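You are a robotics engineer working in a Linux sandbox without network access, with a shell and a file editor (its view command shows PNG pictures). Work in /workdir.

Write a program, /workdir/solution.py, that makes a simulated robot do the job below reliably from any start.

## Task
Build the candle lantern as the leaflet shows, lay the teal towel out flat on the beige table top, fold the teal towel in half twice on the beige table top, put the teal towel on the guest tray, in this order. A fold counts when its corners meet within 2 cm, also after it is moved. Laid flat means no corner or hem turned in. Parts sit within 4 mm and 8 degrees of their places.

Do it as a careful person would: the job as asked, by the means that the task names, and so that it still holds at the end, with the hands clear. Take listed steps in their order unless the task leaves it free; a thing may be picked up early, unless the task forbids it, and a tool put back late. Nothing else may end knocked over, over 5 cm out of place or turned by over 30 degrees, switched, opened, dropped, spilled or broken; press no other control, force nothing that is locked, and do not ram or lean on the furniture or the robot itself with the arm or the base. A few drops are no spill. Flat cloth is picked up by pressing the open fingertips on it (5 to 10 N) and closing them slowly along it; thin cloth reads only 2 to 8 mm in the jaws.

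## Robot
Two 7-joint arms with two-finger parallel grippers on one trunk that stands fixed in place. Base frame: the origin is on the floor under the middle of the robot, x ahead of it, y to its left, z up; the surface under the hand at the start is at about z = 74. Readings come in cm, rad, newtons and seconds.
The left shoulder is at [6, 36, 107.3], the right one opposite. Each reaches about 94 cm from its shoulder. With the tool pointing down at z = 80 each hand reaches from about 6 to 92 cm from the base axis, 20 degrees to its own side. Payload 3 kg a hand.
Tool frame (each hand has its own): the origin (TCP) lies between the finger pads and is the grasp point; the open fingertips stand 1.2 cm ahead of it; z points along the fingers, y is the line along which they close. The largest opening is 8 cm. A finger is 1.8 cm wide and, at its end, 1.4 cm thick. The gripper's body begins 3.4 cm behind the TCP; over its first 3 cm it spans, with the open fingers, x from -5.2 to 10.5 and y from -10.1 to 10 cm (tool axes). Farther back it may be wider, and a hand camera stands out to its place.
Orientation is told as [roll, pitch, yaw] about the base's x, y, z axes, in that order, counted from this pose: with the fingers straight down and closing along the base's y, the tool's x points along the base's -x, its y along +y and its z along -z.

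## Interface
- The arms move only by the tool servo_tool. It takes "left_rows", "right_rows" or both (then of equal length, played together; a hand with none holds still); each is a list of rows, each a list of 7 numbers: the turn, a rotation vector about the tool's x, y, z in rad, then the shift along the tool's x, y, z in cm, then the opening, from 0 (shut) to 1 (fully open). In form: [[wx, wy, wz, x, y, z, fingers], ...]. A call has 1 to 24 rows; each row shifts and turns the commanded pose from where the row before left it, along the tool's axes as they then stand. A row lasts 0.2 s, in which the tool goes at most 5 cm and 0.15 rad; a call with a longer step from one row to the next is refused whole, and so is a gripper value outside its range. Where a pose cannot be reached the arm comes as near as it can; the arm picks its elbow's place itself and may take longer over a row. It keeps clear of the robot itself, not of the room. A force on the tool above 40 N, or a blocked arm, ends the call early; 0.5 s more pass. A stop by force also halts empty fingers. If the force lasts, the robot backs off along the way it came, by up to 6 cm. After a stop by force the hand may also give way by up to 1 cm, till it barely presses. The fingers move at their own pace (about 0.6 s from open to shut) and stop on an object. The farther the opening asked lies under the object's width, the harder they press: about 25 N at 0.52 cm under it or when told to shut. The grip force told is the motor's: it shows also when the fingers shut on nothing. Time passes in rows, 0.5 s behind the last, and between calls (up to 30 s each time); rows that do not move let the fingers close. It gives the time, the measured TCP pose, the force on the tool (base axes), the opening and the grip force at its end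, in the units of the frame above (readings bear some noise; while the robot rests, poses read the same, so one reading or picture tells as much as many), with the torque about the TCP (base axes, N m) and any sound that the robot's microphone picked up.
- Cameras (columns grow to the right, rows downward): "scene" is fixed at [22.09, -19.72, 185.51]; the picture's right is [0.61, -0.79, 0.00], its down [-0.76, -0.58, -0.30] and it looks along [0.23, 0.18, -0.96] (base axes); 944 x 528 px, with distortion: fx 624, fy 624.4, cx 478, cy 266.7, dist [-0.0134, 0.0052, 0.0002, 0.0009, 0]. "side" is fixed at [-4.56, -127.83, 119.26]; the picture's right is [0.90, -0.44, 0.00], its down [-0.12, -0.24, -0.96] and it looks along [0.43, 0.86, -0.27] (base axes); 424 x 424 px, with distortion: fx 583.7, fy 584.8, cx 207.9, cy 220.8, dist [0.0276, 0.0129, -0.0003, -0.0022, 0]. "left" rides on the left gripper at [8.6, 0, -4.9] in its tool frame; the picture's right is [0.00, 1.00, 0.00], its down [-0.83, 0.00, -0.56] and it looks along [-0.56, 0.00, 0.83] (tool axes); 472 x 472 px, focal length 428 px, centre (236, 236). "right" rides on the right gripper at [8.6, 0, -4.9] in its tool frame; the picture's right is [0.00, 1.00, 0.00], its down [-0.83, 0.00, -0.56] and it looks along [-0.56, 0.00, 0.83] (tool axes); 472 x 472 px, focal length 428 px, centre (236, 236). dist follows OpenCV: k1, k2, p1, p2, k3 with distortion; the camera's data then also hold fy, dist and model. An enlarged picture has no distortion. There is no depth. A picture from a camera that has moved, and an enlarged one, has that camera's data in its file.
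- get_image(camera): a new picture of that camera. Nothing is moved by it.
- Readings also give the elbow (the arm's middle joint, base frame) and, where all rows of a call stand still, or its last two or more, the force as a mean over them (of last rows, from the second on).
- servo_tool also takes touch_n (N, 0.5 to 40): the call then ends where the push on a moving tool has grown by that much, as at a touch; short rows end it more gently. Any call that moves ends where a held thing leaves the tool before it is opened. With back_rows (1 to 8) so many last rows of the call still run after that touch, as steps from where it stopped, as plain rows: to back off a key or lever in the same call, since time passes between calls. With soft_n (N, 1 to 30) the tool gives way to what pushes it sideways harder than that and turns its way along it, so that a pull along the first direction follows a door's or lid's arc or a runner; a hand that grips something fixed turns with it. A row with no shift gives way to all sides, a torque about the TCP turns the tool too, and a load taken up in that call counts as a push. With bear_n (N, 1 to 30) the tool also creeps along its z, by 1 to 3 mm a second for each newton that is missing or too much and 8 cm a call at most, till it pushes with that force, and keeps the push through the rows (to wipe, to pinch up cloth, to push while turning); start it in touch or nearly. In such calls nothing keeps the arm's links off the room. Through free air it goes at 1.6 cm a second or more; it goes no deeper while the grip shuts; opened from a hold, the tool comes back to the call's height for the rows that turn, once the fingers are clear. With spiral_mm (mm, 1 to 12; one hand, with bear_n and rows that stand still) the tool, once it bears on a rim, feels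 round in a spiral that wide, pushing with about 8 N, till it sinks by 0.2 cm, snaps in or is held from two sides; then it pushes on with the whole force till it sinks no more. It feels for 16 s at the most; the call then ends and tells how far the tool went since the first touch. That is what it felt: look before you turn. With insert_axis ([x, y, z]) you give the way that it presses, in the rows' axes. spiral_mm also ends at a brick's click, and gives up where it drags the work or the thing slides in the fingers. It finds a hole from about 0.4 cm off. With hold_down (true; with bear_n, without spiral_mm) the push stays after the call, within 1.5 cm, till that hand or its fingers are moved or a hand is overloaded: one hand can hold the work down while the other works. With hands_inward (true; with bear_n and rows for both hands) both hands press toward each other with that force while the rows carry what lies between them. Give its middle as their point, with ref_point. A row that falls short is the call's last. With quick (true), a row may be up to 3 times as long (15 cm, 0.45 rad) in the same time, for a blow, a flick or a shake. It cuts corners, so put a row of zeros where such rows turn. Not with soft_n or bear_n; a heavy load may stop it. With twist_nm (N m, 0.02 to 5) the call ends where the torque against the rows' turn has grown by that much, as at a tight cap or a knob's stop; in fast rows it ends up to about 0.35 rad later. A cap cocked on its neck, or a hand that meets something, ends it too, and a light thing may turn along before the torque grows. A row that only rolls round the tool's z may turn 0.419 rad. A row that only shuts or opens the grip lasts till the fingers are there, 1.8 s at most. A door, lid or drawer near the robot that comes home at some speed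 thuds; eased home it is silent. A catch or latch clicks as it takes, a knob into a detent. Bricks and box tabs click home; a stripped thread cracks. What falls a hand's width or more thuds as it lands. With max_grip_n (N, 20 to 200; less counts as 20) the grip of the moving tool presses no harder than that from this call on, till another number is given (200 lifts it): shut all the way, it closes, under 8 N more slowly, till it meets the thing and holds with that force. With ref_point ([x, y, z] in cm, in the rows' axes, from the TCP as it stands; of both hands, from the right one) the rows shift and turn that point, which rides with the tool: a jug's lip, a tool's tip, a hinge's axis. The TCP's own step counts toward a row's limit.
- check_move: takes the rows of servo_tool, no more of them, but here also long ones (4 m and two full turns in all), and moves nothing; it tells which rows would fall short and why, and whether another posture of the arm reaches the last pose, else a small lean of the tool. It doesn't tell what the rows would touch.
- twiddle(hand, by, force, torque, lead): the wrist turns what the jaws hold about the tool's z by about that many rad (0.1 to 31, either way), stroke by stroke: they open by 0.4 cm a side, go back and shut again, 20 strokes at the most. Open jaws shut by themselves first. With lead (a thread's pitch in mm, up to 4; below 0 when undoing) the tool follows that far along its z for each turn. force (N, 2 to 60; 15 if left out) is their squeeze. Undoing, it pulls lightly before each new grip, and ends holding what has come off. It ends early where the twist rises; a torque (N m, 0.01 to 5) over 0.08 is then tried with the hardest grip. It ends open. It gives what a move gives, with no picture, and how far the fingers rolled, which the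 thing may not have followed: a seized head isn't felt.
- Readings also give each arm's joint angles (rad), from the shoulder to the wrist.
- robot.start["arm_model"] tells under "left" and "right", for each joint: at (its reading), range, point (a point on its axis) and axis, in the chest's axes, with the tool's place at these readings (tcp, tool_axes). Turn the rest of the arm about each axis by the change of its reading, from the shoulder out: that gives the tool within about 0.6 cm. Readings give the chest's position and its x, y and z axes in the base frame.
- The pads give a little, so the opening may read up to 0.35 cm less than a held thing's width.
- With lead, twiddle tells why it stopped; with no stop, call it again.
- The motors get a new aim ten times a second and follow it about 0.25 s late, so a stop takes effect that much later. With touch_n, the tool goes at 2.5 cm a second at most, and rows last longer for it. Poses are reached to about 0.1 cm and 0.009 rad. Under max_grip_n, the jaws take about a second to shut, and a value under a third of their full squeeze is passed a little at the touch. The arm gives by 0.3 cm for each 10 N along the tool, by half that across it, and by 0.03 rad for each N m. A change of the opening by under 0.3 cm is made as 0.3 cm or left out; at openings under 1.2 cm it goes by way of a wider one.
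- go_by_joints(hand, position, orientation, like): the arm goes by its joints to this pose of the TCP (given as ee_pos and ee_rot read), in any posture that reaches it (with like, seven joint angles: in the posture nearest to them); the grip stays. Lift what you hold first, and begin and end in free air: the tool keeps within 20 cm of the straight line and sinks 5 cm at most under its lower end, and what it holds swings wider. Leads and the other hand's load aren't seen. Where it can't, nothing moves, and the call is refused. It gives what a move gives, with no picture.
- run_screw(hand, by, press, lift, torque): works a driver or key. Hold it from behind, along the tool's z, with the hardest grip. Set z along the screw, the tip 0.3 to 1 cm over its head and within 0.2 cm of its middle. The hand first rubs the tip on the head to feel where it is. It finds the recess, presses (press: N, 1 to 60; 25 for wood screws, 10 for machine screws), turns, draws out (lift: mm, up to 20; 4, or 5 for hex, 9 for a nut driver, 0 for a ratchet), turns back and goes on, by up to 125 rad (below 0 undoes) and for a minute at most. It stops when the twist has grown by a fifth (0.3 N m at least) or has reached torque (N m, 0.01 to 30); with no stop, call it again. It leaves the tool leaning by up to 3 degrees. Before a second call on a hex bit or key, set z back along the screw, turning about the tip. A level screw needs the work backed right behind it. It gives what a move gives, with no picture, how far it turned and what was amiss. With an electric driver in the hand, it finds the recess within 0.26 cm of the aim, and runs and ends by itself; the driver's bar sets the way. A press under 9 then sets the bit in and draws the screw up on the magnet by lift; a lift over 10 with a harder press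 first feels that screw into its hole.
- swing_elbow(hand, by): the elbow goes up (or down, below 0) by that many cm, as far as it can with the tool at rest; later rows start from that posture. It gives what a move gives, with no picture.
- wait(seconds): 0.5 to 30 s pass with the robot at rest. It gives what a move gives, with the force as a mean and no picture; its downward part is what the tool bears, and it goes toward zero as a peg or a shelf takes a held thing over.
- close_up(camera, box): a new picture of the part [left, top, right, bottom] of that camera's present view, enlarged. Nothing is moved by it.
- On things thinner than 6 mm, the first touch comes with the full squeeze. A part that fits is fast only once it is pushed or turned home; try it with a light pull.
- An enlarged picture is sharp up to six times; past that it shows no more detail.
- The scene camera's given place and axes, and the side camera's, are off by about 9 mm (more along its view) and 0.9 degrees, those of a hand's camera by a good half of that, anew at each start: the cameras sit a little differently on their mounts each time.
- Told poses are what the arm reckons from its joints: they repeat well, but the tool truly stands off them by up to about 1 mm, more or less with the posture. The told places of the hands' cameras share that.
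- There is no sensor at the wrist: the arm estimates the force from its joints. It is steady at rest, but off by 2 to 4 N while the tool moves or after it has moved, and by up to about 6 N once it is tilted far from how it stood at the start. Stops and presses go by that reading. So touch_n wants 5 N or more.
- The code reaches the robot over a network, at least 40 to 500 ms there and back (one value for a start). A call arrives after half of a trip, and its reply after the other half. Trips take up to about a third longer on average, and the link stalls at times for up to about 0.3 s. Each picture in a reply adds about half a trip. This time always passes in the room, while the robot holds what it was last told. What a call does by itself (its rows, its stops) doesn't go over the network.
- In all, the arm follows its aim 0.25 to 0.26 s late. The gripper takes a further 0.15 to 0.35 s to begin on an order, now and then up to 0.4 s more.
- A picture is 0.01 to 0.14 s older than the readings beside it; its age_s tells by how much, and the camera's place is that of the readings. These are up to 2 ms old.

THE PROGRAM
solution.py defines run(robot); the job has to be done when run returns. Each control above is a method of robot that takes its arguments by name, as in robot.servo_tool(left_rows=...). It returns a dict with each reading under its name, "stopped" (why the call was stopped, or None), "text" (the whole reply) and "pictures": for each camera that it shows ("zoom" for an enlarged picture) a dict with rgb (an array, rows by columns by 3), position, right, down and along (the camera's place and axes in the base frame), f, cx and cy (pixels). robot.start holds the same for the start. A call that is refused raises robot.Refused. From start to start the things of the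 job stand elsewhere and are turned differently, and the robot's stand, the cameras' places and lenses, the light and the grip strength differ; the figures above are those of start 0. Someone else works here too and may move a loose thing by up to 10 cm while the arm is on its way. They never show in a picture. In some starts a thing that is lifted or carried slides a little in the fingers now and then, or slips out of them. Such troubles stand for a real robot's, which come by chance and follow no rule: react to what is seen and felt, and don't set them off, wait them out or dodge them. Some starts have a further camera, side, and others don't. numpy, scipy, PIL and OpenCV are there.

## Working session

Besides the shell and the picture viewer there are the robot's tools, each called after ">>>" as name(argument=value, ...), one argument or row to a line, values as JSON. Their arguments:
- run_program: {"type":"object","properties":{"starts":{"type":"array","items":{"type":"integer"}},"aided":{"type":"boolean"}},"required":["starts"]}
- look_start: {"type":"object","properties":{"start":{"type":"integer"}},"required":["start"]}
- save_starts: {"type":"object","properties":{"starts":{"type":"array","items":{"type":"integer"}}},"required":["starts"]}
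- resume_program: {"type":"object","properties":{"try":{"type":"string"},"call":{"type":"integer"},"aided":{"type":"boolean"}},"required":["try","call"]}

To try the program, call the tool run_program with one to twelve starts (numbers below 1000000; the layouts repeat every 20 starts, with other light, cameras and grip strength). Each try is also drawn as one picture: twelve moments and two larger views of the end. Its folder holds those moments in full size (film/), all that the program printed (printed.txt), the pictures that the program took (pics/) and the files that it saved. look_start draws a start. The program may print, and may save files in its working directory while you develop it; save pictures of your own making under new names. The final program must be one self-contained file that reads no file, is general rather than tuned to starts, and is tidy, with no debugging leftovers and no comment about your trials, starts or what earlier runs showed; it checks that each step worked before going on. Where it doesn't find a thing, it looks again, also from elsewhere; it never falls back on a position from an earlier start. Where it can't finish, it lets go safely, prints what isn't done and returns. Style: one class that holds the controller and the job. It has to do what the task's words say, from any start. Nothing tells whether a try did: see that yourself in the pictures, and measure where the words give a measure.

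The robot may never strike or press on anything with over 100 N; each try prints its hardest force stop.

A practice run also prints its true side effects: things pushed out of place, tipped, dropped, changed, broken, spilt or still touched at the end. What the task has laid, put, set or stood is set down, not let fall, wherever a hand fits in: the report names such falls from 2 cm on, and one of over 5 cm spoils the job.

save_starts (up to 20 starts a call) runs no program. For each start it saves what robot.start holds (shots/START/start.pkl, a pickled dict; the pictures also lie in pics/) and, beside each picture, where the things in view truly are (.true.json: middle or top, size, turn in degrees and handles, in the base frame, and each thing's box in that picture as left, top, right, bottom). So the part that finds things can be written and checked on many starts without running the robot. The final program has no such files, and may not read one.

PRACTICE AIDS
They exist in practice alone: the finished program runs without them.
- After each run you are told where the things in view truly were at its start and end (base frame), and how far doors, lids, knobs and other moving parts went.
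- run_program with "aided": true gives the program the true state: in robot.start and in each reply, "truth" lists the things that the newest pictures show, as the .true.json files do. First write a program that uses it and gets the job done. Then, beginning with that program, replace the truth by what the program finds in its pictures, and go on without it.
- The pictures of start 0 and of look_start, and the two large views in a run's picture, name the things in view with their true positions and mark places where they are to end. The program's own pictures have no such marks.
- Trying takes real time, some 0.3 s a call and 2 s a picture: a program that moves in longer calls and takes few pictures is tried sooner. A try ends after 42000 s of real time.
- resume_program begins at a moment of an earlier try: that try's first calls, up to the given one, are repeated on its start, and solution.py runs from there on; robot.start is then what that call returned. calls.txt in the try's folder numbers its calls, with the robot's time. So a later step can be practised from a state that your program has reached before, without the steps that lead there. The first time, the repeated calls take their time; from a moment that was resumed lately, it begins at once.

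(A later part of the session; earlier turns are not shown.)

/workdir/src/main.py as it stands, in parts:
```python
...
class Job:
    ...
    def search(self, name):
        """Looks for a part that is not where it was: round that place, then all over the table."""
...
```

```bash
cd /workdir; python3 tools/tg5.py 048 | awk '/^304|^315|^326|^329|^332/{p=1} /^303|^305|^311|^313|^317|^320|^322/{p=0} p' | cut -c1-150 | head -130
```

```text
304 t520  n 0.1 0.7 f 0.1 0.7
    v52 0.2 0.8 | -0.6 1.3 | 1.5 0.5 z3.3 D2.2 s2.2 
    v53 -0.0 0.8 | -0.8 1.3 | 1.4 0.7 z3.2 D2.3 s2.1 <- PAT C h1.9 zB2.7 f1.1 room4.8 L1 -3.0 0.9
    v54 -0.0 0.7 | -0.8 1.1 | 0.9 0.7 z3.6 D1.7 s1.9 <- k0.0 li3.3 g0.4 zl6.2 L1 -0.9 -0.4
    v55 -0.4 0.6 | -1.5 0.9 | 0.1 0.7 z3.1 D1.7 s1.5 <- PAT C h1.84 zB2.3 f0.0 room4.8 L1 -2.4 1.3
  T v59 0.2 0.2 | -0.0 0.6 | 1.8 0.4 z3.9 D1.8 s1.7 
  T v60 0.0 0.3 | -0.5 0.8 | 1.2 0.8 z3.7 D1.7 s1.7 <- PAT C h1.81 zB3.1 f0.0 room-0.7 L1 -2.4 0.7
  T v61 0.0 0.2 | -0.8 0.5 | 0.2 -0.2 z4.4 D1.2 s1.6 <- k0.0 li3.7 g0.34 zl6.4 L1 0.3 0.2
  T v62 0.0 0.2 | -1.8 0.9 | -0.8 0.6 z4.4 D2.0 s1.0 <- PAT C h1.84 zB4.1 f3.5 room-1.5 L1 -1.4 0.5
    Setback: the towel does not lie within the tray
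304 t989  n -0.1 0.8 f -0.3 0.7
    v78 -0.1 0.7 | -0.8 0.5 | 1.0 -0.1 z2.1 D1.9 s1.9 
    v79 -0.1 0.6 | -0.8 0.4 | 0.4 -0.1 z2.7 D1.3 s1.5 <- k0.0 li3.3 g0.37 zl3.8 L1 0.2 -0.1
    v80 -0.2 0.6 | -0.9 0.4 | 0.2 0.1 z2.2 D1.1 s1.4 <- PAT B h1.53 zB1.4 f4.6 room4.8 L1 0.0 0.1
  T v84 -0.3 0.6 | -0.6 0.5 | 1.2 0.3 z2.7 D1.7 s2.0 
  T v85 -0.4 0.5 | -0.5 0.5 | 0.2 -0.1 z3.0 D0.8 s1.1 <- k0.8 li3.7 g0.28 zl6.1 L1 -0.1 -0.1
  T v86 -0.4 0.5 | -0.5 0.5 | 0.3 0.1 z2.9 D0.8 s1.4 <- PAT A h1.46 zB1.9 f5.4 room-0.4 L1 0.0 0.0
    DONE 1176.4
    Setback: the towel's hanging end was not found
    Setback: stopped in row 3 (left hand): the arm was blocked (arm near the robot's body); th
304 t1672  n 0.0 1.0 f -0.4 0.4
    v114 -0.2 1.0 | -1.1 0.6 | 0.6 -0.1 z2.3 D1.8 s2.0 
    v115 -0.2 0.9 | -1.1 0.5 | 0.5 -0.5 z2.1 D1.9 s1.9 <- k0.0 li3.7 g0.4 zl3.8 L1 -0.5 0.0
    v116 -0.2 0.9 | -1.1 0.6 | 0.4 -0.2 z2.0 D1.7 s1.7 <- PAT A h1.55 zB1.5 f4.5 room4.8 L1 0.0 0.0
    v117 -0.2 0.8 | -1.2 0.4 | -0.1 -0.6 z2.0 D1.5 s1.6 <- k0.8 li3.3 g0.37 zl3.7 L1 -0.8 -0.1
  T v121 -0.2 0.8 | -1.2 0.4 | 0.2 -1.1 z2.7 D2.0 s2.4 
  T v122 0.0 0.7 | -1.1 -0.5 | -0.0 -0.7 z3.0 D1.6 s1.8 <- PAT C h1.81 zB3.1 f-0.1 room0.6 L1 -2.6 1.0
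  T v123 0.0 0.7 | -1.4 -0.0 | -1.2 -0.3 z3.6 D1.6 s0.9 <- k0.8 li3.3 g0.28 zl6.1 L1 1.5 0.2
  T v124 0.0 0.7 | -3.6 1.5 | -2.9 1.0 z3.2 D3.9 s0.9 <- PAT C h2.32 zB2.6 f5.4 room-1.8 L1 0.0 0.0
    Setback: the towel does not lie within the tray
    Setback: stopped in row 9 (right hand): the force on the tool passed its limit at 40 N (th
    Setback: the towel's hanging end was not found
    Setback: the towel's hanging end was not found
315 t561  n -0.2 0.9 f -0.3 0.9
    v58 -0.1 0.8 | -0.7 0.8 | 1.1 0.1 z2.9 D1.9 s2.0 
    v59 -0.2 0.8 | -0.9 0.8 | 0.9 0.1 z2.8 D1.9 s1.9 <- PAT A h1.59 zB1.5 f4.3 room4.8 L1 0.1 0.0
    v60 -0.1 0.6 | -0.8 0.5 | 0.5 0.0 z2.9 D1.4 s1.6 <- k0.8 li3.3 g0.36 zl6.0 L1 -1.0 -0.0
  T v64 -0.2 0.6 | -1.0 0.6 | 0.8 0.5 z3.5 D1.8 s1.7 
  T v65 -0.3 0.7 | -1.0 0.6 | 0.1 0.3 z3.6 D1.2 s1.4 <- k0.8 li3.3 g0.28 zl5.8 L1 -0.4 -0.2
  T v66 -0.2 0.7 | -1.0 0.5 | 0.3 0.2 z3.8 D1.3 s1.4 <- PAT C h1.78 zB3.4 f3.3 room0.2 L1 -3.0 1.2
    DONE 766.8
315 t1243  n -0.2 0.5 f -0.4 0.9
    v93 -0.3 0.6 | -0.7 0.3 | 1.7 -0.4 z3.0 D2.5 s2.4 
    v94 -0.4 0.5 | -0.8 0.3 | 1.7 -0.3 z3.1 D2.6 s2.2 <- PAT C h1.73 zB3.0 f4.0 room4.8 L1 -3.0 1.2
    v95 -0.4 0.5 | -0.7 0.3 | 0.9 0.0 z3.4 D1.6 s1.5 <- k0.8 li3.3 g0.37 zl5.8 L1 -1.4 -0.4
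    v96 -0.6 0.2 | -1.0 0.2 | 0.6 0.1 z3.2 D1.6 s1.4 <- PAT C h1.72 zB2.6 f3.7 room4.8 L1 -2.7 1.2
  T v100 -0.2 0.4 | -0.7 0.5 | 1.4 0.5 z3.8 D2.1 s2.1 
  T v101 -0.3 0.5 | -0.7 0.5 | 1.3 0.6 z3.6 D2.0 s2.1 <- PAT A h1.55 zB2.1 f6.1 room-0.3 L1 0.0 0.0
  T v102 -0.2 0.5 | -0.7 0.5 | 0.5 0.1 z4.0 D1.3 s1.4 <- k0.8 li3.7 g0.34 zl6.2 L1 -0.5 -0.1
    DONE 1464.9
315 t1714  n -0.6 0.4 f -0.8 0.8
    v119 -0.6 0.4 | -1.0 0.5 | 0.9 -0.4 z3.2 D2.1 s2.1 
    v120 -0.6 0.4 | -1.0 0.5 | 0.7 -0.2 z2.9 D1.8 s2.1 <- PAT B h1.5 zB1.4 f4.2 room4.8 L1 -0.1 -0.0
    v121 -0.6 0.2 | -0.9 0.4 | 0.2 -0.7 z2.2 D1.6 s1.6 <- k0.0 li3.7 g0.42 zl3.4 L1 -0.3 0.5
    v122 -0.6 0.1 | -0.9 0.4 | 0.2 -0.6 z2.1 D1.5 s1.4 <- PAT C h1.85 zB1.9 f4.0 room4.8 L1 -2.9 1.3
  T v126 -0.7 0.4 | -1.0 0.4 | 0.4 -0.2 z2.7 D1.6 s1.6 
  T v127 -0.7 0.4 | -1.0 0.4 | 0.3 -0.1 z2.7 D1.4 s1.7 <- PAT C h1.87 zB2.6 f1.4 room-0.5 L1 -2.9 1.1
  T v128 -0.5 0.4 | -0.9 0.5 | 0.2 0.1 z2.9 D1.2 s1.2 <- k0.0 li3.3 g0.39 zl3.2 L1 -0.1 -0.1
  T v129 -0.2 -0.1 | -1.2 0.4 | -0.4 0.5 z3.5 D1.3 s1.3 <- PAT C h1.89 zB3.5 f4.7 room-1.8 L1 -1.7 1.0
    Setback: the towel does not lie within the tray
315 t2214  n -0.5 1.2 f -0.3 1.0
    v146 -0.5 1.2 | -0.7 1.0 | 1.4 -0.3 z3.3 D2.5 s2.7 
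    Setback: something lies where the chimney was to stand
    Setback: something lies where the chimney was to stand
    Setback: something lies where the chimney was to stand
    Setback: stopped in row 15 (left hand): the force on the tool passed its limit at 40 N (th
    Setback: the chimney is no longer where it was
326 t647  n -0.5 0.4 f -0.8 0.7
    v61 -0.7 0.4 | -1.3 0.6 | 0.4 -0.2 z2.6 D1.9 s2.2 
    v62 -0.8 0.2 | -1.3 0.5 | -0.4 -0.1 z2.7 D1.4 s1.4 <- k0.8 li3.7 g0.38 zl3.9 L1 -0.8 -0.2
    v63 -0.7 0.2 | -1.3 0.5 | -0.4 -0.1 z2.3 D1.4 s1.3 <- PAT B h1.54 zB1.4 f6.0 room4.8 L1 -0.1 0.0
  T v67 -0.7 0.4 | -0.8 0.8 | 0.2 0.3 z2.8 D1.1 s1.4 
    DONE 795.5
    Setback: the towel's hanging end was not found
326 t1084  n 0.1 0.9 f 0.1 1.2
    v86 0.1 1.0 | -0.5 1.1 | 3.1 -0.2 z2.6 D3.8 s3.9 
    v87 0.0 0.9 | -0.5 1.0 | 1.8 0.3 z2.8 D2.4 s2.5 <- k0.8 li3.7 g0.29 zl5.4 L1 -0.4 0.0
    v88 0.0 0.9 | -0.6 1.0 | 1.7 0.4 z2.7 D2.4 s2.7 <- PAT A h1.5 zB1.5 f5.9 room4.8 L1 0.0 0.0
    v89 0.1 0.9 | -0.5 0.9 | 1.2 0.2 z2.8 D1.8 s2.0 <- k0.0 li3.3 g0.38 zl5.6 L1 -0.4 0.0
    v90 0.1 0.8 | -0.5 1.0 | 1.0 0.3 z2.9 D1.7 s1.8 <- k0.0 li3.7 g0.29 zl5.5 L1 -0.2 0.0
  T v94 0.0 0.8 | -0.8 1.1 | 1.2 0.5 z3.5 D2.1 s2.2 
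  T v95 -0.2 0.8 | -1.0 0.9 | 1.1 0.6 z3.6 D2.1 s2.1 <- PAT C h1.76 zB3.0 f2.4 room-0.4 L1 -3.0 1.0
  T v96 -0.2 0.7 | -0.9 0.8 | -0.1 0.1 z3.3 D1.2 s1.4 <- k0.8 li3.7 g0.32 zl6.5 L1 -0.2 -0.1
  T v97 0.0 0.5 | -1.2 0.8 | -0.8 0.7 z3.8 D1.4 s1.1 <- PAT C h1.6 zB3.8 f5.4 room-1.3 L1 -1.6 0.7
    Setback: the towel does not lie within the tray
326 t1683  n -0.1 0.6 f -0.2 0.5
    v120 -0.2 0.6 | -1.3 0.6 | 0.7 0.1 z2.4 D2.1 s2.1 
    v121 -0.2 0.6 | -1.3 0.6 | 0.7 0.2 z2.4 D2.0 s2.1 <- PAT A h1.52 zB1.5 f5.0 room4.8 L1 -0.0 -0.1
    v122 -0.2 0.6 | -1.3 0.6 | 0.5 0.5 z2.6 D1.8 s2.1 <- k0.8 li3.7 g0.51 zl4.0 L1 -0.0 -0.2
    v123 -0.2 0.6 | -1.3 0.6 | 0.4 0.5 z2.1 D1.7 s1.9 <- PAT B h1.46 zB1.3 f5.8 room4.8 L1 0.0 0.0
    v124 -0.3 0.7 | -1.3 0.6 | -0.1 0.3 z2.2 D1.4 s1.5 <- k0.8 li3.3 g0.38 zl5.5 L1 -0.7 -0.1
    v125 -0.3 0.6 | -1.3 0.6 | -0.1 0.3 z2.2 D1.4 s1.4 <- PAT B h1.52 zB1.5 f4.8 room4.8 L1 0.0 0.1
  T v129 -0.2 0.4 | -1.1 0.6 | 0.5 0.3 z2.8 D1.6 s1.8 
  T v130 -0.3 0.4 | -1.0 0.4 | 0.5 0.3 z2.9 D1.5 s1.7 <- PAT C h1.84 zB2.9 f2.7 room-1.1 L1 -3.0 1.0
  T v131 -0.3 0.3 | -1.0 0.3 | 0.2 -0.2 z3.0 D1.3 s1.6 <- k0.0 li3.7 g0.38 zl5.9 L1 -0.5 -0.3
  T v132 -0.4 0.4 | -0.7 0.1 | 0.1 -0.1 z2.9 D0.8 s1.4 <- PAT A h1.47 zB2.0 f5.4 room-1.3 L1 0.1 -0.0
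    DONE 1934.8
    Setback: the towel's hanging end was not found
326 t2278  n -0.1 4.9 f -0.2 1.2
329 t425  n 0.6 0.9 f 0.4 1.0
    v52 0.5 0.7 | -0.4 0.8 | 3.9 0.3 z3.0 D4.3 s4.2 
    v53 0.4 0.8 | -0.5 0.9 | 3.9 0.5 z3.1 D4.4 s4.2 <- k0.8 li3.3 g0.0 zl3.1 L1 0.0 -0.1
    v54 0.5 0.7 | -0.3 0.8 | 2.8 0.9 z3.0 D3.1 s2.9 <- k0.8 li3.7 g0.41 zl5.6 L1 -0.1 0.2
    v55 0.4 0.7 | -0.4 0.7 | 2.5 1.0 z3.1 D2.9 s2.9 <- k0.8 li3.3 g0.34 zl5.7 L1 -0.7 -0.1
    v56 0.4 0.8 | -0.4 0.7 | 2.3 1.2 z3.2 D2.7 s3.0 <- k0.8 li3.3 g0.28 zl5.9 L1 -0.8 -0.3
    v57 0.3 0.8 | -0.5 0.7 | 2.1 1.2 z3.0 D2.6 s2.8 <- PAT A h1.49 zB1.4 f5.3 room4.8 L1 0.1 0.1
    v58 0.3 0.8 | -0.4 0.9 | 2.0 1.1 z3.0 D2.4 s2.4 <- k0.8 li3.3 g0.35 zl5.7 L1 -0.6 -0.1
    v59 0.2 0.8 | -1.0 0.9 | 1.4 1.3 z3.0 D2.4 s2.4 <- PAT C h1.83 zB2.6 f0.4 room4.8 L1 -2.4 1.0
    Setback: the towel's corners lie 2.4 cm apart
    Setback: the towel's hanging end was not found
329 t1000  n 0.8 0.5 f 0.4 0.9
    v82 0.5 0.6 | 0.1 1.1 | 3.8 0.7 z2.8 D3.9 s3.7 
    v83 0.4 0.7 | 0.0 1.1 | 3.6 0.9 z2.7 D3.7 s3.5 <- PAT B h1.51 zB1.3 f5.2 room4.8 L1 0.0 0.0
    v84 0.4 0.7 | 0.0 1.1 | 2.7 0.6 z3.2 D2.8 s2.8 <- k0.0 li3.3 g0.32 zl5.4 L1 -0.3 -0.2
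    v85 0.4 0.7 | -0.1 1.1 | 2.2 0.9 z3.2 D2.4 s2.1 <- k0.0 li3.3 g0.31 zl5.5 L1 -0.5 -0.1
    v86 0.4 0.7 | -0.1 1.1 | 2.1 0.9 z2.9 D2.3 s2.3 <- PAT B h1.54 zB1.3 f2.7 room4.8 L1 0.0 0.1
    v87 0.4 0.7 | 0.1 1.0 | 3.0 -0.5 z2.0 D3.3 s2.7 <- k0.0 li3.3 g0.46 zl2.1 L1 -0.3 -0.3
    v88 0.5 0.8 | 0.0 1.1 | 2.7 -0.2 z2.0 D3.0 s2.7 <- k0.8 li3.3 g0.42 zl1.9 L1 -1.2 -0.1
    v89 0.3 0.9 | -0.1 1.2 | 1.5 1.3 z2.0 D2.0 s1.9 <- k0.0 li3.7 g0.39 zl2.1 L1 -0.9 -0.5
    v90 0.3 0.8 | -0.2 1.1 | 1.4 1.3 z2.0 D1.9 s1.8 <- PAT A h1.48 zB1.2 f4.8 room4.8 L1 0.1 0.1
  T v94 0.3 0.9 | -0.1 1.3 | 1.9 1.3 z2.6 D2.3 s1.9 
  T v95 0.2 0.9 | -0.1 1.3 | 1.2 1.3 z3.1 D1.8 s1.7 <- k0.0 li3.7 g0.39 zl5.9 L1 -0.4 -0.1
  T v96 0.2 0.8 | -0.1 1.4 | 1.2 1.4 z2.8 D1.8 s1.9 <- PAT B h1.61 zB2.0 f2.5 room-0.9 L1 0.0 0.0
  T v97 0.2 0.8 | -0.2 1.3 | 1.4 1.2 z3.2 D1.8 s2.0 <- k0.0 li3.3 g0.35 zl6.0 L1 -0.6 -0.2
  T v98 0.2 0.9 | -0.2 1.4 | 1.3 1.2 z2.9 D1.8 s1.7 <- PAT A h1.61 zB2.0 f4.7 room-0.7 L1 0.1 -0.0
    DONE 1325.3
    Setback: stopped in row 11 (right hand): the held thing left the tool; the commanded pose 
329 t1951  n -1.6 2.5 f 0.2 0.8
    v136 -1.5 2.5 | -3.1 2.1 | -1.1 1.7 z2.9 D3.8 s2.5 
    v137 -1.6 2.5 | -3.2 2.0 | -1.1 1.6 z3.1 D3.8 s2.2 <- PAT C h1.87 zB2.1 f2.5 room4.8 L1 -2.9 1.3
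```

```bash
cd /workdir; for f in runs/04[0-8]_start*/log.txt runs/03[5-9]_start*/log.txt; do grep -v '^DATA' $f | grep -A1 '!!.*passed its limit' | paste - - | sed -E "s/.*\((left|right) hand\).*limit at ([0-9]+) N.*after[^\t]*\t/\1 \2N /" | grep -v '^--' | cut -c1-60 | sed "s|^|${f:5:12} |"; done 2>/dev/null | head -60; ls runs/047_start311
```

```text
040_start40/ left 44N 598s #262 let_go  -> RAISED stopped in row 11 (left
040_start48/ right 41N 405s #211  pinch 5.0 -> () [57.0 17.4 2.1] [43.4 3
040_start48/ 734s #337   pinch 5.0 -> RAISED stopped in row 8 (right hand
040_start49/ left 40N    !! #198 stopped in row 9 (left hand): the force 
040_start49/ left 70N 387s #201  pinch 5.0 -> () [57.2 -12.5 2.1] [39.4 -
040_start54/ right 40N 101s #63 insert cup -0.3 -> RAISED stopped in row 
040_start54/ 777s #366  pinch 5.0 -> () [49.4 31.2 3.2] [64.5 12.7 0.7] [
040_start58/ right 40N 314s #159  pinch 5.0 -> () [41.5 22.3 1.8] [61.5 6
040_start58/ 568s #253   pinch 6.0 -> RAISED stopped in row 3 (right hand
040_start58/ left 48N 571s #254 let_go  -> RAISED stopped in row 3 (left 
040_start59/ right 41N 766s #332  pinch 5.0 -> () [50.9 8.6 1.8] [28.9 21
041_start60/ left 40N 954s #433   pinch 6.0 -> () [58.3 -5.5 1.1] [49.9 -
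041_start62/ left 58N 77s #55 pick left cup -> RAISED stopped in row 5 (l
041_start62/ right 40N 877s #413  pinch 5.0 -> () [38.3 29.0 0.4] [43.9 1
041_start64/ right 40N    SPIRAL from [58.83 -33.37 77.37] by [-0.04 -0.0
041_start67/ right 72N 346s #178  pinch 5.0 -> () [41.4 28.8 1.3] [58.5 1
041_start67/ left 55N    !! #359 stopped in row 4 (left hand): the force 
041_start67/ 827s #361  pinch 4.4 3.3 -> () [39.5 23.4 3.5] [63.2 24.8 0.
041_start74/ right 43N 372s #192  pinch 5.0 -> () [48.9 26.1 0.3] [69.0 9
041_start74/ left 59N    !! #211 stopped in row 4 (left hand): the force 
041_start74/ 415s #213  pinch 4.4 3.3 -> () [74.0 20.9 0.5] [48.3 20.2 2.
041_start74/ left 46N 912s #406  pinch 4.4 3.3 -> () [40.3 22.4 1.5] [62.
042_start83/ left 40N 570s #280  pinch 5.4 2.8 -> RAISED stopped in row 6
042_start84/ left 47N 362s #194  pinch 4.4 3.3 -> RAISED stopped in row 8
042_start84/ 392s #206  pinch 4.4 3.3 -> RAISED stopped in row 8 (left ha
043_start104 left 40N 441s #215  pinch 4.4 3.3 -> RAISED stopped in row 8
043_start106 right 47N 751s #362  pinch 4.4 3.3 -> () [41.7 22.9 4.9] [66
043_start113 right 40N 487s #229  pinch 4.4 3.3 -> () [51.0 28.8 3.7] [76
043_start113 528s #246  pinch 4.4 3.3 -> () [50.3 28.7 3.5] [73.5 29.3 0.
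044_start120 left 63N 110s #62 set_down left -> RAISED stopped in row 4 (
044_start120 114s #65  set_down left -> RAISED stopped in row 4 (left han
044_start120 left 59N 117s #67  set_down left -> RAISED stopped in row 4 
044_start120 120s #69  set_down left -> RAISED stopped in row 4 (left han
044_start122 left 54N 100s #63 set_down left -> RAISED stopped in row 4 (
044_start122 104s #66  set_down left -> RAISED stopped in row 4 (left han
044_start122 left 67N 106s #68  set_down left -> RAISED stopped in row 4 
044_start122 109s #70  set_down left -> RAISED stopped in row 4 (left han
044_start123 left 50N 112s #62 set_down left -> RAISED stopped in row 4 (
044_start126 left 48N 137s #77 set_down left -> RAISED stopped in row 3 (
044_start126 141s #80  set_down left -> RAISED stopped in row 4 (left han
044_start126 left 83N 144s #82  set_down left -> RAISED stopped in row 4 
044_start126 147s #84  set_down left -> RAISED stopped in row 4 (left han
044_start126 left 122N 668s #349  spread 47.5 25.5 5.0 -> RAISED stopped 
044_start131 right 42N 500s #274  pinch 4.4 3.3 -> () [35.2 28.7 2.3] [54
044_start135 left 71N 127s #67 set_down left -> RAISED stopped in row 4 (
044_start135 131s #70  set_down left -> RAISED stopped in row 4 (left han
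044_start135 left 104N 134s #72  set_down left -> RAISED stopped in row 4
044_start135 138s #74  set_down left -> RAISED stopped in row 4 (left han
044_start135 right 46N 591s #295  pinch 4.4 3.3 -> () [68.6 29.7 0.3] [42
044_start135 636s #313  pinch 4.4 3.3 -> () [68.8 28.8 0.3] [42.9 27.6 2.
044_start135 right 54N 676s #330  pinch 4.4 3.3 -> () [69.5 29.4 0.3] [43
044_start135 719s #347  pinch 4.4 3.3 -> () [69.4 29.1 0.3] [43.4 27.8 2.
044_start135 right 40N    !! #363 stopped in row 5 (left hand): the force
044_start135 761s #365  pinch 4.4 3.3 -> () [69.1 30.4 0.3] [43.3 27.8 4.
045_start141 left 40N 674s #302  pinch 4.4 3.3 -> () [57.4 23.4 0.3] [32.
045_start144 left 48N 713s #346  pinch 4.4 3.3 -> () [51.2 32.1 0.3] [24.
045_start145 left 40N    !! #378 stopped in row 4 (left hand): the force 
045_start145 807s #380  pinch 4.4 3.3 -> () [42.0 24.2 3.6] [68.4 24.4 0.
045_start154 right 53N 558s #263  pinch 4.4 3.3 -> () [71.0 22.7 0.7] [46
045_start154 right 61N 1034s #445  pinch 4.4 3.3 -> () [47.5 21.4 4.0] [7
calls.txt
film.png
printed.txt
solution.py
```

```bash
cd /workdir; python3 tools/tg5.py 048 | awk '/^329 t1951/{p=1} /^332/{p=0} p' | cut -c1-150; python3 tools/tg5.py 048 | grep -A1 '^3' | grep -v '^--' | cut -c1-100; grep -v '^DATA' runs/048_start329/log.txt | awk '$1+0>=1925 && $1+0<=2030' | cut -c1-260
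```

```text
329 t1951  n -1.6 2.5 f 0.2 0.8
    v136 -1.5 2.5 | -3.1 2.1 | -1.1 1.7 z2.9 D3.8 s2.5 
    v137 -1.6 2.5 | -3.2 2.0 | -1.1 1.6 z3.1 D3.8 s2.2 <- PAT C h1.87 zB2.1 f2.5 room4.8 L1 -2.9 1.3
    v138 -0.5 0.5 | -1.9 -0.2 | -0.3 -0.5 z2.7 D1.9 s2.0 <- k0.0 li3.3 g0.59 zl5.6 L1 -1.7 2.1
    v139 -0.5 0.5 | -2.0 -0.1 | -0.4 -0.4 z2.2 D2.0 s1.8 <- PAT B h1.49 zB1.1 f5.2 room4.8 L1 0.0 0.0
    v140 -0.4 0.5 | -0.8 -0.7 | -0.8 -0.8 z3.2 D1.4 s1.9 <- k0.8 li3.3 g0.53 zl5.3 L1 -0.2 0.3
    v141 -1.3 0.8 | -2.6 -0.4 | -3.4 -0.2 z-0.4 D3.4 s1.6 <- PAT C h1.63 zB-0.5 f-0.6 room4.8 L1 0.6 0.1
  T v145 -0.1 0.6 | -2.0 0.2 | -0.2 0.1 z3.0 D2.0 s2.2 
  T v146 -0.2 0.6 | -2.0 0.1 | -1.1 -0.2 z2.9 D2.0 s1.1 <- k0.8 li3.7 g0.28 zl4.6 L1 0.1 0.1
    DONE 2171.7
    Setback: stopped in row 8 (right hand): the held thing left the tool; the commanded pose i
303 t372  n 0.5 1.5 f 2.2 2.6
    v56 0.6 1.6 | 0.3 1.1 | 4.4 -0.7 z3.4 D4.5 s4.7 
303 t800  n 0.2 0.6 f -0.1 0.9
    Setback: the towel slipped out of the fingers
303 t1153  n 0.6 0.6 f -0.1 0.5
    v98 0.2 0.7 | -0.2 0.2 | 3.6 -1.2 z2.1 D4.0 s4.4 
303 t1875  n 0.0 0.5 f -0.7 0.4
    v139 0.0 0.4 | -0.8 0.2 | 2.6 -1.2 z2.0 D3.7 s4.3 
304 t520  n 0.1 0.7 f 0.1 0.7
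    v52 0.2 0.8 | -0.6 1.3 | 1.5 0.5 z3.3 D2.2 s2.2 
304 t989  n -0.1 0.8 f -0.3 0.7
    v78 -0.1 0.7 | -0.8 0.5 | 1.0 -0.1 z2.1 D1.9 s1.9 
304 t1672  n 0.0 1.0 f -0.4 0.4
    v114 -0.2 1.0 | -1.1 0.6 | 0.6 -0.1 z2.3 D1.8 s2.0 
305 t416  n 0.2 1.2 f 2.0 2.8
    v51 0.2 1.3 | -1.7 1.3 | 0.6 0.5 z3.6 D2.5 s2.4 
305 t1191  n -0.5 0.5 f -0.3 0.6
    v89 -0.5 0.6 | -1.0 0.7 | 0.8 0.0 z2.1 D1.9 s2.1 
305 t1780  n -0.1 0.8 f -0.2 0.4
    v120 -0.2 0.8 | -0.9 0.2 | 0.7 -0.2 z2.3 D1.6 s2.0 
305 t2299  n -0.4 43.6 f -0.4 44.7
311 t494  n 0.3 0.7 f 1.6 2.5
    v54 0.2 0.6 | -0.6 0.8 | 2.6 0.4 z3.6 D3.2 s3.2 
311 t1108  n 0.4 0.9 f 0.2 1.1
    v85 0.4 0.8 | -0.5 1.4 | 2.6 0.6 z3.3 D3.2 s2.9 
311 t1795  n -0.1 0.6 f -0.3 0.8
    v122 -0.1 0.6 | -0.8 0.2 | 1.1 -0.7 z3.1 D2.1 s2.3 
311 t2269  n 0.1 0.5 f -0.1 0.5
    Setback: stopped in row 8 (left hand): the held thing left the tool; the commanded pose is
313 t789  n 0.4 1.3 f 0.3 1.0
    Setback: the towel slipped out of the fingers
313 t1115  n -0.0 0.8 f 0.2 1.0
    Setback: the towel slipped out of the fingers
313 t1423  n 0.4 0.3 f -0.4 1.5
    v101 -0.0 0.4 | -0.0 0.6 | 2.0 -0.1 z2.1 D2.1 s2.3 
313 t2050  n 0.1 0.7 f 1.3 2.6
    v135 0.1 0.7 | -0.6 0.3 | 2.1 -0.5 z3.8 D2.8 s2.5 
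315 t561  n -0.2 0.9 f -0.3 0.9
    v58 -0.1 0.8 | -0.7 0.8 | 1.1 0.1 z2.9 D1.9 s2.0 
315 t1243  n -0.2 0.5 f -0.4 0.9
    v93 -0.3 0.6 | -0.7 0.3 | 1.7 -0.4 z3.0 D2.5 s2.4 
315 t1714  n -0.6 0.4 f -0.8 0.8
    v119 -0.6 0.4 | -1.0 0.5 | 0.9 -0.4 z3.2 D2.1 s2.1 
315 t2214  n -0.5 1.2 f -0.3 1.0
    v146 -0.5 1.2 | -0.7 1.0 | 1.4 -0.3 z3.3 D2.5 s2.7 
317 t597  n -0.0 0.6 f -0.5 0.4
    v67 -0.1 0.7 | -1.0 0.5 | 2.8 -0.3 z2.1 D3.9 s3.8 
317 t1125  n -0.3 0.5 f -0.2 0.5
    v97 -0.3 0.5 | -1.2 0.1 | 0.6 -0.2 z2.1 D1.8 s1.9 
317 t1714  n 0.1 1.1 f 1.4 2.8
    v131 0.2 1.0 | -0.5 0.7 | 2.2 -0.6 z3.7 D3.0 s2.9 
317 t2266  n -0.1 0.5 f -0.6 0.7
    Setback: the cup is no longer where it was
320 t510  n 0.0 1.0 f 1.6 2.6
    v55 0.0 1.1 | -1.2 0.9 | 1.3 -0.1 z3.4 D2.7 s2.6 
320 t1498  n -1.9 2.7 f -0.1 0.8
    v109 -1.9 2.6 | -2.6 2.5 | 0.7 2.1 z2.4 D3.6 s3.1 
320 t2093  n 1.3 0.9 f 1.1 -1.1
    Setback: the first fold is askew
322 t829  n 0.1 1.3 f -0.1 1.2
    v76 0.1 1.2 | -0.6 0.5 | 1.8 -0.4 z3.2 D2.6 s2.8 
322 t1785  n -0.5 0.7 f -0.8 0.6
    v124 -0.4 0.7 | -1.1 0.6 | 0.6 0.1 z2.2 D1.8 s1.9 
326 t647  n -0.5 0.4 f -0.8 0.7
    v61 -0.7 0.4 | -1.3 0.6 | 0.4 -0.2 z2.6 D1.9 s2.2 
326 t1084  n 0.1 0.9 f 0.1 1.2
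    v86 0.1 1.0 | -0.5 1.1 | 3.1 -0.2 z2.6 D3.8 s3.9 
326 t1683  n -0.1 0.6 f -0.2 0.5
    v120 -0.2 0.6 | -1.3 0.6 | 0.7 0.1 z2.4 D2.1 s2.1 
326 t2278  n -0.1 4.9 f -0.2 1.2
329 t425  n 0.6 0.9 f 0.4 1.0
    v52 0.5 0.7 | -0.4 0.8 | 3.9 0.3 z3.0 D4.3 s4.2 
329 t1000  n 0.8 0.5 f 0.4 0.9
    v82 0.5 0.6 | 0.1 1.1 | 3.8 0.7 z2.8 D3.9 s3.7 
329 t1951  n -1.6 2.5 f 0.2 0.8
    v136 -1.5 2.5 | -3.1 2.1 | -1.1 1.7 z2.9 D3.8 s2.5 
332 t549  n -0.0 0.6 f -0.2 0.6
    v59 -0.1 0.6 | -1.3 -0.2 | 1.3 -0.9 z3.1 D2.6 s2.5 
332 t1067  n -0.1 0.7 f 0.0 0.1
    v87 0.0 0.7 | -1.3 0.1 | 0.7 -0.1 z2.5 D2.0 s2.1 
332 t1535  n 0.3 0.8 f 1.8 3.0
    v113 0.3 0.8 | 0.1 0.2 | 2.8 -2.1 z3.6 D3.8 s3.6 
1931s #835  stretch  -> 43.26  | L[58.0 21.7 108.0] g0.39 f[-0 -2 -0] R[58.0 -21.6 108.1] g0.35 f[2 4 -0]
1938s #838  spread 42.1 27.6 3.6 -> None [38.6 22.5 3.1] [64.8 22.8 0.3] [64.7 -21.9 0.4] [38.9 -21.3 0.5] open 0.95 | L[38.6 21.1 76.6] g0.39 f[-2 -0 1] R[38.8 -21.2 76.6] g0.35 f[2 1 5]
1940s #839   release 2.4 -> None [38.8 20.6 4.8] [64.8 22.8 0.3] [64.7 -21.9 0.4] [40.6 -20.4 1.2] open 0.99 | L[39.6 21.0 76.8] g2.36 f[-2 0 -0] R[39.7 -21.2 76.6] g2.17 f[2 2 -0]
1942s #840  turn_out 2.4 -> None [34.9 21.7 0.6] [64.5 22.9 0.3] [64.8 -21.9 0.4] [35.7 -21.6 1.5] open 1.0 | L[34.7 21.1 84.8] g2.36 f[-0 -0 -1] R[34.8 -21.2 84.6] g2.35 f[0 0 0]
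1942s #840 spread_by_edge  -> None 
1951s #844 look_at_towel  -> towel(area 1293 44.8x30.4 at [50.4 0.2] ax [-0.02 1.00] tips [36 -22]102 [35 21]109 [64 23]109 [65 -21]115) v133 T [34.9 21.7 0.6] [64.5 22.9 0.3] [64.8 -21.9 0.4] [35.7 -21.6 1.5] open 1.0
1951s #844 lies_flat  -> True 
1968s #849  pinch 6.0 -> () [35.4 19.8 0.6] [65.1 20.4 0.3] [65.3 -19.7 0.4] [35.9 -19.4 1.5] open 0.91 | L[62.1 0.3 77.1] g0.43 f[-1 -1 -0] R[38.8 -0.2 77.2] g0.6 f[-0 3 -1]
1985s #853  release  -> None [33.7 10.6 1.5] [63.4 11.1 0.8] [63.3 10.3 0.3] [35.5 8.2 0.2] open 0.49 | L[60.0 -9.5 77.2] g4.01 f[-1 -0 -1] R[37.0 -9.5 77.2] g4.03 f[2 -1 -0]
1993s #857  look_at_towel  -> towel(area 657 31.0x22.6 at [48.8 -0.0] ax [1.00 -0.00] tips [64 -11]91 [34 -11]94 [33 10]112 [63 11]115) v134 T [33.7 10.6 1.5] [63.4 11.1 0.8] [63.3 10.3 0.3] [35.5 8.2 0.2] open 0.49
1993s #857 first_fold  -> towel(area 657 31.0x22.6 at [48.8 -0.0] ax [1.00 -0.00] tips [64 -11]91 [34 -11]94 [33 10]112 [63 11]115) 
2006s #862  pinch 5.4 2.8 -> () [34.8 11.0 1.6] [60.1 10.3 3.2] [58.9 10.1 1.9] [36.4 8.5 0.3] open 0.43 | L[58.8 7.6 77.3] g1.01 f[-1 -0 -1] R[59.1 -8.1 77.4] g1.12 f[3 2 -1]
2012s #864   release 3.2 -> None [34.7 10.9 1.6] [41.4 10.6 4.5] [41.2 10.1 3.1] [36.3 8.5 0.2] open 0.25 | L[40.0 7.6 78.2] g3.0 f[0 -0 -0] R[40.8 -8.3 78.3] g3.25 f[0 1 1]
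2014s #865  turn_out 3.2 -> None [34.7 10.9 1.4] [33.1 10.5 2.6] [35.1 10.1 2.9] [36.3 8.5 0.2] open 0.27 | L[34.7 7.5 86.2] g3.1 f[-2 -1 -1] R[35.5 -8.5 86.2] g3.25 f[0 1 -3]
2022s #869   look_at_towel  -> towel(area 354 23.4x16.3 at [41.5 -0.1] ax [-0.05 1.00] tips [33 11]106 [49 -11]115 [49 11]115 [36 -12]119) v135 T [34.7 10.9 1.4] [33.1 10.5 2.6] [35.1 10.1 2.9] [36.3 8.5 0.2] open 0.27
```

```bash
cd /workdir; cat > tools/tk.py <<'EOF'
import sys,glob,json,numpy as np
def D(L): L=np.array(L)[:,:2]; return max(np.linalg.norm(a-b) for a in L for b in L)
R=[];M=[]
for run in sys.argv[1:]:
  for d in sorted(glob.glob(f'runs/{run}_start*')):
    try: lines=list(open(d+'/log.txt'))
    except: continue
    dirty=False
    for l in lines:
        if not l.startswith('DATA'): continue
        r=json.loads(l[5:]); L=np.array(r['K'])[r['O']]; tag=r['tag']
        if tag=='flat': F=L; hang=None; dirty=False; t=r['t']
        if tag=='hang': hang=L
        if tag=='pat' and r['kind']=='C': dirty=True
        if tag=='meas' and not dirty: M.append((r['spread'],D(L),r['floor']))
        if tag=='half' and hang is not None:
            u=(L[3]-L[0])[:2]; u/=np.linalg.norm(u); W=np.c_[u,[-u[1],u[0]]]
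            n=(L[1]-L[0])[:2]@W; f=(L[2]-L[3])[:2]@W
            if abs(n[1])<10: R.append((d[5:],t,F[0,2],F[3,2],n,f,hang[0]-hang[1],hang[3]-hang[2],L[1,2]))
np.set_printoptions(precision=1,suppress=True,linewidth=200)
print(len(R))
for r in R:
    if np.linalg.norm(r[4])>1.7 or r[2]>0.9: print(*r)
z=np.array([r[3] for r in R]); f=np.array([np.linalg.norm(r[5]) for r in R]); print('far z',np.histogram(z,[0,.5,.9,1.3,5])[0],np.histogram(z[f>2],[0,.5,.9,1.3,5])[0])
M=np.array(M)
for a,b in((0,1.3),(1.3,1.45),(1.45,1.55),(1.55,1.65),(1.65,1.75),(1.75,1.85),(1.85,1.95),(1.95,2.2)):
    m=M[(M[:,0]>=a)&(M[:,0]<b)&(M[:,2]>0)]; print(a,b,len(m),m[:,1].mean().round(2),m[:,1].std().round(2),(m[:,1]>2).sum(),np.sort(m[:,1])[-4:])
EOF
python3 tools/tk.py 045 046 048
```

```text
76
045_start141 411.8 0.5 1.0 [1.8 0.9] [ 1.8 -1. ] [-2.  -3.5 -0.1] [-2.8 -2.6 -2. ] 1.6
045_start147 524.2 1.2 0.3 [-0.4  0.1] [-0.7  0.2] [ 0.7 -3.6 -0.8] [ 0.8 -2.6 -0.5] 0.9
045_start151 447.4 1.0 0.3 [0.3 1.1] [0.4 1. ] [ 0.8 -4.3  0.5] [-0.8 -0.5  0.2] 1.2
045_start156 1084.2 1.1 0.3 [0.4 0.6] [-0.3  0.5] [-0.6 -3.7 -0.3] [ 0.3 -0.6  0. ] 1.9
045_start159 410.9 1.0 0.5 [-0.3  0.6] [-0.7  0.4] [ 0.3 -4.2 -0.3] [ 1.3 -2.4 -0.4] 1.5
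045_start159 1077.7 1.6 0.6 [-1.7  2.7] [-0.3  0.3] [ 0.6 -4.4  0.2] [ 0.4 -2.9 -0.3] 1.2
046_start160 491.3 1.2 0.4 [-0.3  0.7] [-0.1  0.4] [ 0.4 -4.2 -0.4] [ 0.1 -2.5  0. ] 1.1
046_start162 511.5 1.5 0.3 [-0.  1.] [0.3 1.4] [ 1.  -4.8  0.5] [-0.5 -1.4  0.2] 1.3
046_start166 674.2 1.5 1.0 [-0.4  0.4] [-0.5  0.7] [ 0.2 -3.5 -0.3] [-0.1 -1.5 -0.3] 1.1
046_start169 528.1 1.5 0.8 [-0.1  0.9] [-0.1  0.7] [ 0.  -4.3  0. ] [ 0.1 -2.2  0. ] 1.7
046_start175 424.5 0.3 1.5 [-2.  -4.1] [-2.5  1.4] [ 2.4 -1.9 -4.5] [ 1.6 -2.1  0.7] 0.3
048_start304 1671.7 1.3 0.3 [0. 1.] [-0.4  0.4] [-0.2 -4.1  0.1] [ 0.3 -0.6 -0.4] 1.6
048_start305 1780.5 1.3 0.3 [-0.1  0.8] [-0.2  0.4] [ 0.3 -3.7  0. ] [ 0.3 -1.9 -0.4] 1.5
048_start313 2049.9 1.0 1.4 [0.1 0.7] [1.3 2.6] [-0.3 -4.1 -0.1] [-0.9 -3.8  0.6] 1.7
048_start315 2213.6 1.0 0.4 [-0.5  1.2] [-0.3  1. ] [ 0.8 -3.   0.2] [-0.1 -1.3 -0.2] 0.9
048_start320 1498.5 2.1 0.3 [-1.9  2.7] [-0.1  0.8] [ 1.2 -5.1  0.7] [-0.1 -1.1  0.1] 1.9
048_start320 2093.4 1.1 0.3 [1.3 0.9] [ 1.1 -1.1] [-1.4 -3.6  0.2] [-1.2 -1.8 -1.8] 1.7
048_start322 829.0 1.2 0.7 [0.1 1.3] [-0.1  1.2] [ 0.1 -4.3 -0.1] [-0.2 -2.   0. ] 1.5
048_start322 1784.9 1.1 0.3 [-0.5  0.7] [-0.8  0.6] [ 0.7 -4.2 -0.3] [ 1.1 -0.5 -0.8] 0.9
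048_start326 646.9 1.2 0.3 [-0.5  0.4] [-0.8  0.7] [ 1.2 -4.3 -0.4] [ 0.6 -2.5 -0.1] 1.9
048_start326 1083.5 1.1 0.3 [0.1 0.9] [0.1 1.2] [ 0.2 -3.2  0.2] [-0.9 -0.6  0.1] 1.1
048_start329 1951.0 1.5 0.4 [-1.6  2.5] [0.2 0.8] [ 1.6 -4.   0.3] [-0.4 -2.6  0.2] 1.5
048_start332 548.8 1.1 0.5 [-0.   0.6] [-0.2  0.6] [ 0.4 -2.3 -0.1] [ 0.5 -1.7 -0.1] 0.9
far z [41 18 10  7] [0 3 4 5]
0 1.3 18 1.57 0.55 1 [1.8 1.9 1.9 3.4]
1.3 1.45 11 1.33 0.29 0 [1.4 1.6 1.6 2. ]
1.45 1.55 9 1.56 0.24 0 [1.6 1.7 1.8 2. ]
1.55 1.65 14 1.71 0.35 1 [1.9 2.  2.  2.6]
1.65 1.75 13 1.89 0.19 3 [2.  2.  2.  2.4]
1.75 1.85 15 1.83 0.26 3 [2.  2.2 2.2 2.4]
1.85 1.95 16 2.03 0.44 7 [2.2 2.3 2.4 3.4]
1.95 2.2 18 2.13 0.33 10 [2.2 2.4 2.7 3. ]
```

```bash
cd /workdir; cat > tools/tk2.py <<'EOF'
import sys,glob,re,numpy as np
S={}
for run in sys.argv[1:]:
  for d in sorted(glob.glob(f'runs/{run}_start*')):
    try: lines=list(open(d+'/log.txt'))
    except: continue
    seq=''; kind='?'; z=None
    for l in lines:
        if ' long_edge ' in l:
            m=re.search(r'outward=\[(\S+)',l); kind='d' if not m else 'F' if float(m[1])>0 else 'N'
        if ' look_at_towel ' in l and ' T [' in l:
            K=np.array([[float(v) for v in q.split()] for q in re.findall(r'\[([^\]]*)\]',l.split(' T ')[1])])
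            o=np.argsort(K[:,1]); b=sorted(o[:2],key=lambda i:K[i,0]); t=sorted(o[2:],key=lambda i:K[i,0]); z=K[[b[0],t[0],b[1],t[1]],2]
        if ' lies_flat ' in l and z is not None:
            flat='True' in l
            if kind in 'FN': seq+=f" {kind}{z[0]:.1f}"+('*' if flat else ''); S.setdefault((kind,flat),[]).append(z)
            else: seq+=' '+kind
            kind='?'
    print(d[5:],seq)
np.set_printoptions(precision=2,suppress=True,linewidth=200)
for k in S: Z=np.array(S[k]); print(k,len(Z),[np.histogram(Z[:,i],[-9,.5,.9,1.35,9])[0] for i in range(4)])
EOF
python3 tools/tk2.py 045 046 048 | cut -c1-200
```

```text
045_start141  ? d F0.5* ? d F0.3 N0.5* ?
045_start142  ? d d F0.7* ? d F0.3 d ? ?
045_start143  ? d F0.6* ? d d F0.8*
045_start144  ? d F0.7* ? d F0.3 N0.3* ? d
045_start145  ? d F0.0 N0.4* ? d F0.2 N0.3*
045_start147  ? d F1.2* ? d F-0.5 d
045_start148  ? d F0.3* ? d F0.6 N0.6*
045_start151  ? d F1.0* ? d d
045_start153  ? d d F0.3 N0.3* ? d
045_start154  ? d F1.2 N0.8* ? d F0.3 N0.3*
045_start156  ? d F-2.1 N0.4 d F0.1 N0.3* ? d d ? F1.1*
045_start159  ? d F1.0* ? d F1.0 N0.3* ? d d F4.1 F1.6*
046_start160  ? d F1.1 F1.2*
046_start162  ? d F1.1 F1.5*
046_start166  ? d d F1.5*
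046_start168  ? d d F0.9*
046_start169  ? d F0.1 d F1.5*
046_start170  ? d F0.3 F0.3*
046_start172  ? d F0.8*
046_start175  ? d F0.3* ? d F0.4* ? d F0.0 N0.3*
046_start178  ? d d F0.6*
046_start179  ? d F1.0 F0.3 d F0.3 N0.3*
046_start199  ? d d F0.3*
046_start277  ? d F0.3 N0.3* ? d F0.6* ? d F0.3 d F1.5
048_start303  ? d F0.3* ? d F0.3* ? d F3.1 F0.9* ? d d F-7.7 F1.0 F0.3* ?
048_start304  ? d F0.8 N0.5 N0.7 N0.6* ? d F0.3 N0.3* ? d d ? F1.3* ? d d ?
048_start305  ? d F0.8* ? d d d F0.5 F0.3* ? d F1.3* ? d d F1.4 N1.2*
048_start311  ? d F0.5 N0.3* ? d d F0.8 N0.5 N0.7* ? d F0.7 N0.4* ? d F0.3 N0.3*
048_start313  ? d d F0.3 F0.6* ? d F-0.6 N0.6* ? d F2.3 F0.9* ? d d F1.0*
048_start315  ? d d F0.9* ? d d F0.3 N0.6* ? d F-8.2 F0.9* ? d F1.1 F1.0*
048_start317  ? d d F0.8 F0.3* ? d F0.7 F0.8* ? d F0.5* ? d F1.3 N0.6*
048_start320  ? d F-3.0 N0.3 F0.9* ? d d ? F2.1* ? d d F1.1* ? d
048_start322  ? d F0.5 d F2.2 F1.2* ? d d F0.5 d F1.2 N1.2 N1.1* ? d F0.3 N0.3
048_start326  ? d d F0.8 F1.2* ? d d F1.7 F1.1* ? d d F0.3 F0.3* ? d d F0.3*
048_start329  ? d F0.5 N0.3* ? d d F0.4 N0.3* ? d d d F1.5* ?
048_start332  ? d d F1.3 N1.1* ? d F0.3 N0.3* ? d F0.3 N0.3* ? d d ? d
('F', True) 49 [array([12, 12, 19,  6]), array([12, 10, 19,  8]), array([28, 10,  7,  4]), array([37, 10,  1,  1])]
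('F', False) 59 [array([30, 12, 10,  7]), array([23,  9, 19,  8]), array([30, 17,  7,  5]), array([44, 13,  1,  1])]
('N', True) 29 [array([18,  8,  3,  0]), array([15,  7,  5,  2]), array([15,  8,  4,  2]), array([22,  5,  1,  1])]
('N', False) 7 [array([3, 3, 1, 0]), array([6, 0, 1, 0]), array([1, 3, 0, 3]), array([7, 0, 0, 0])]
```

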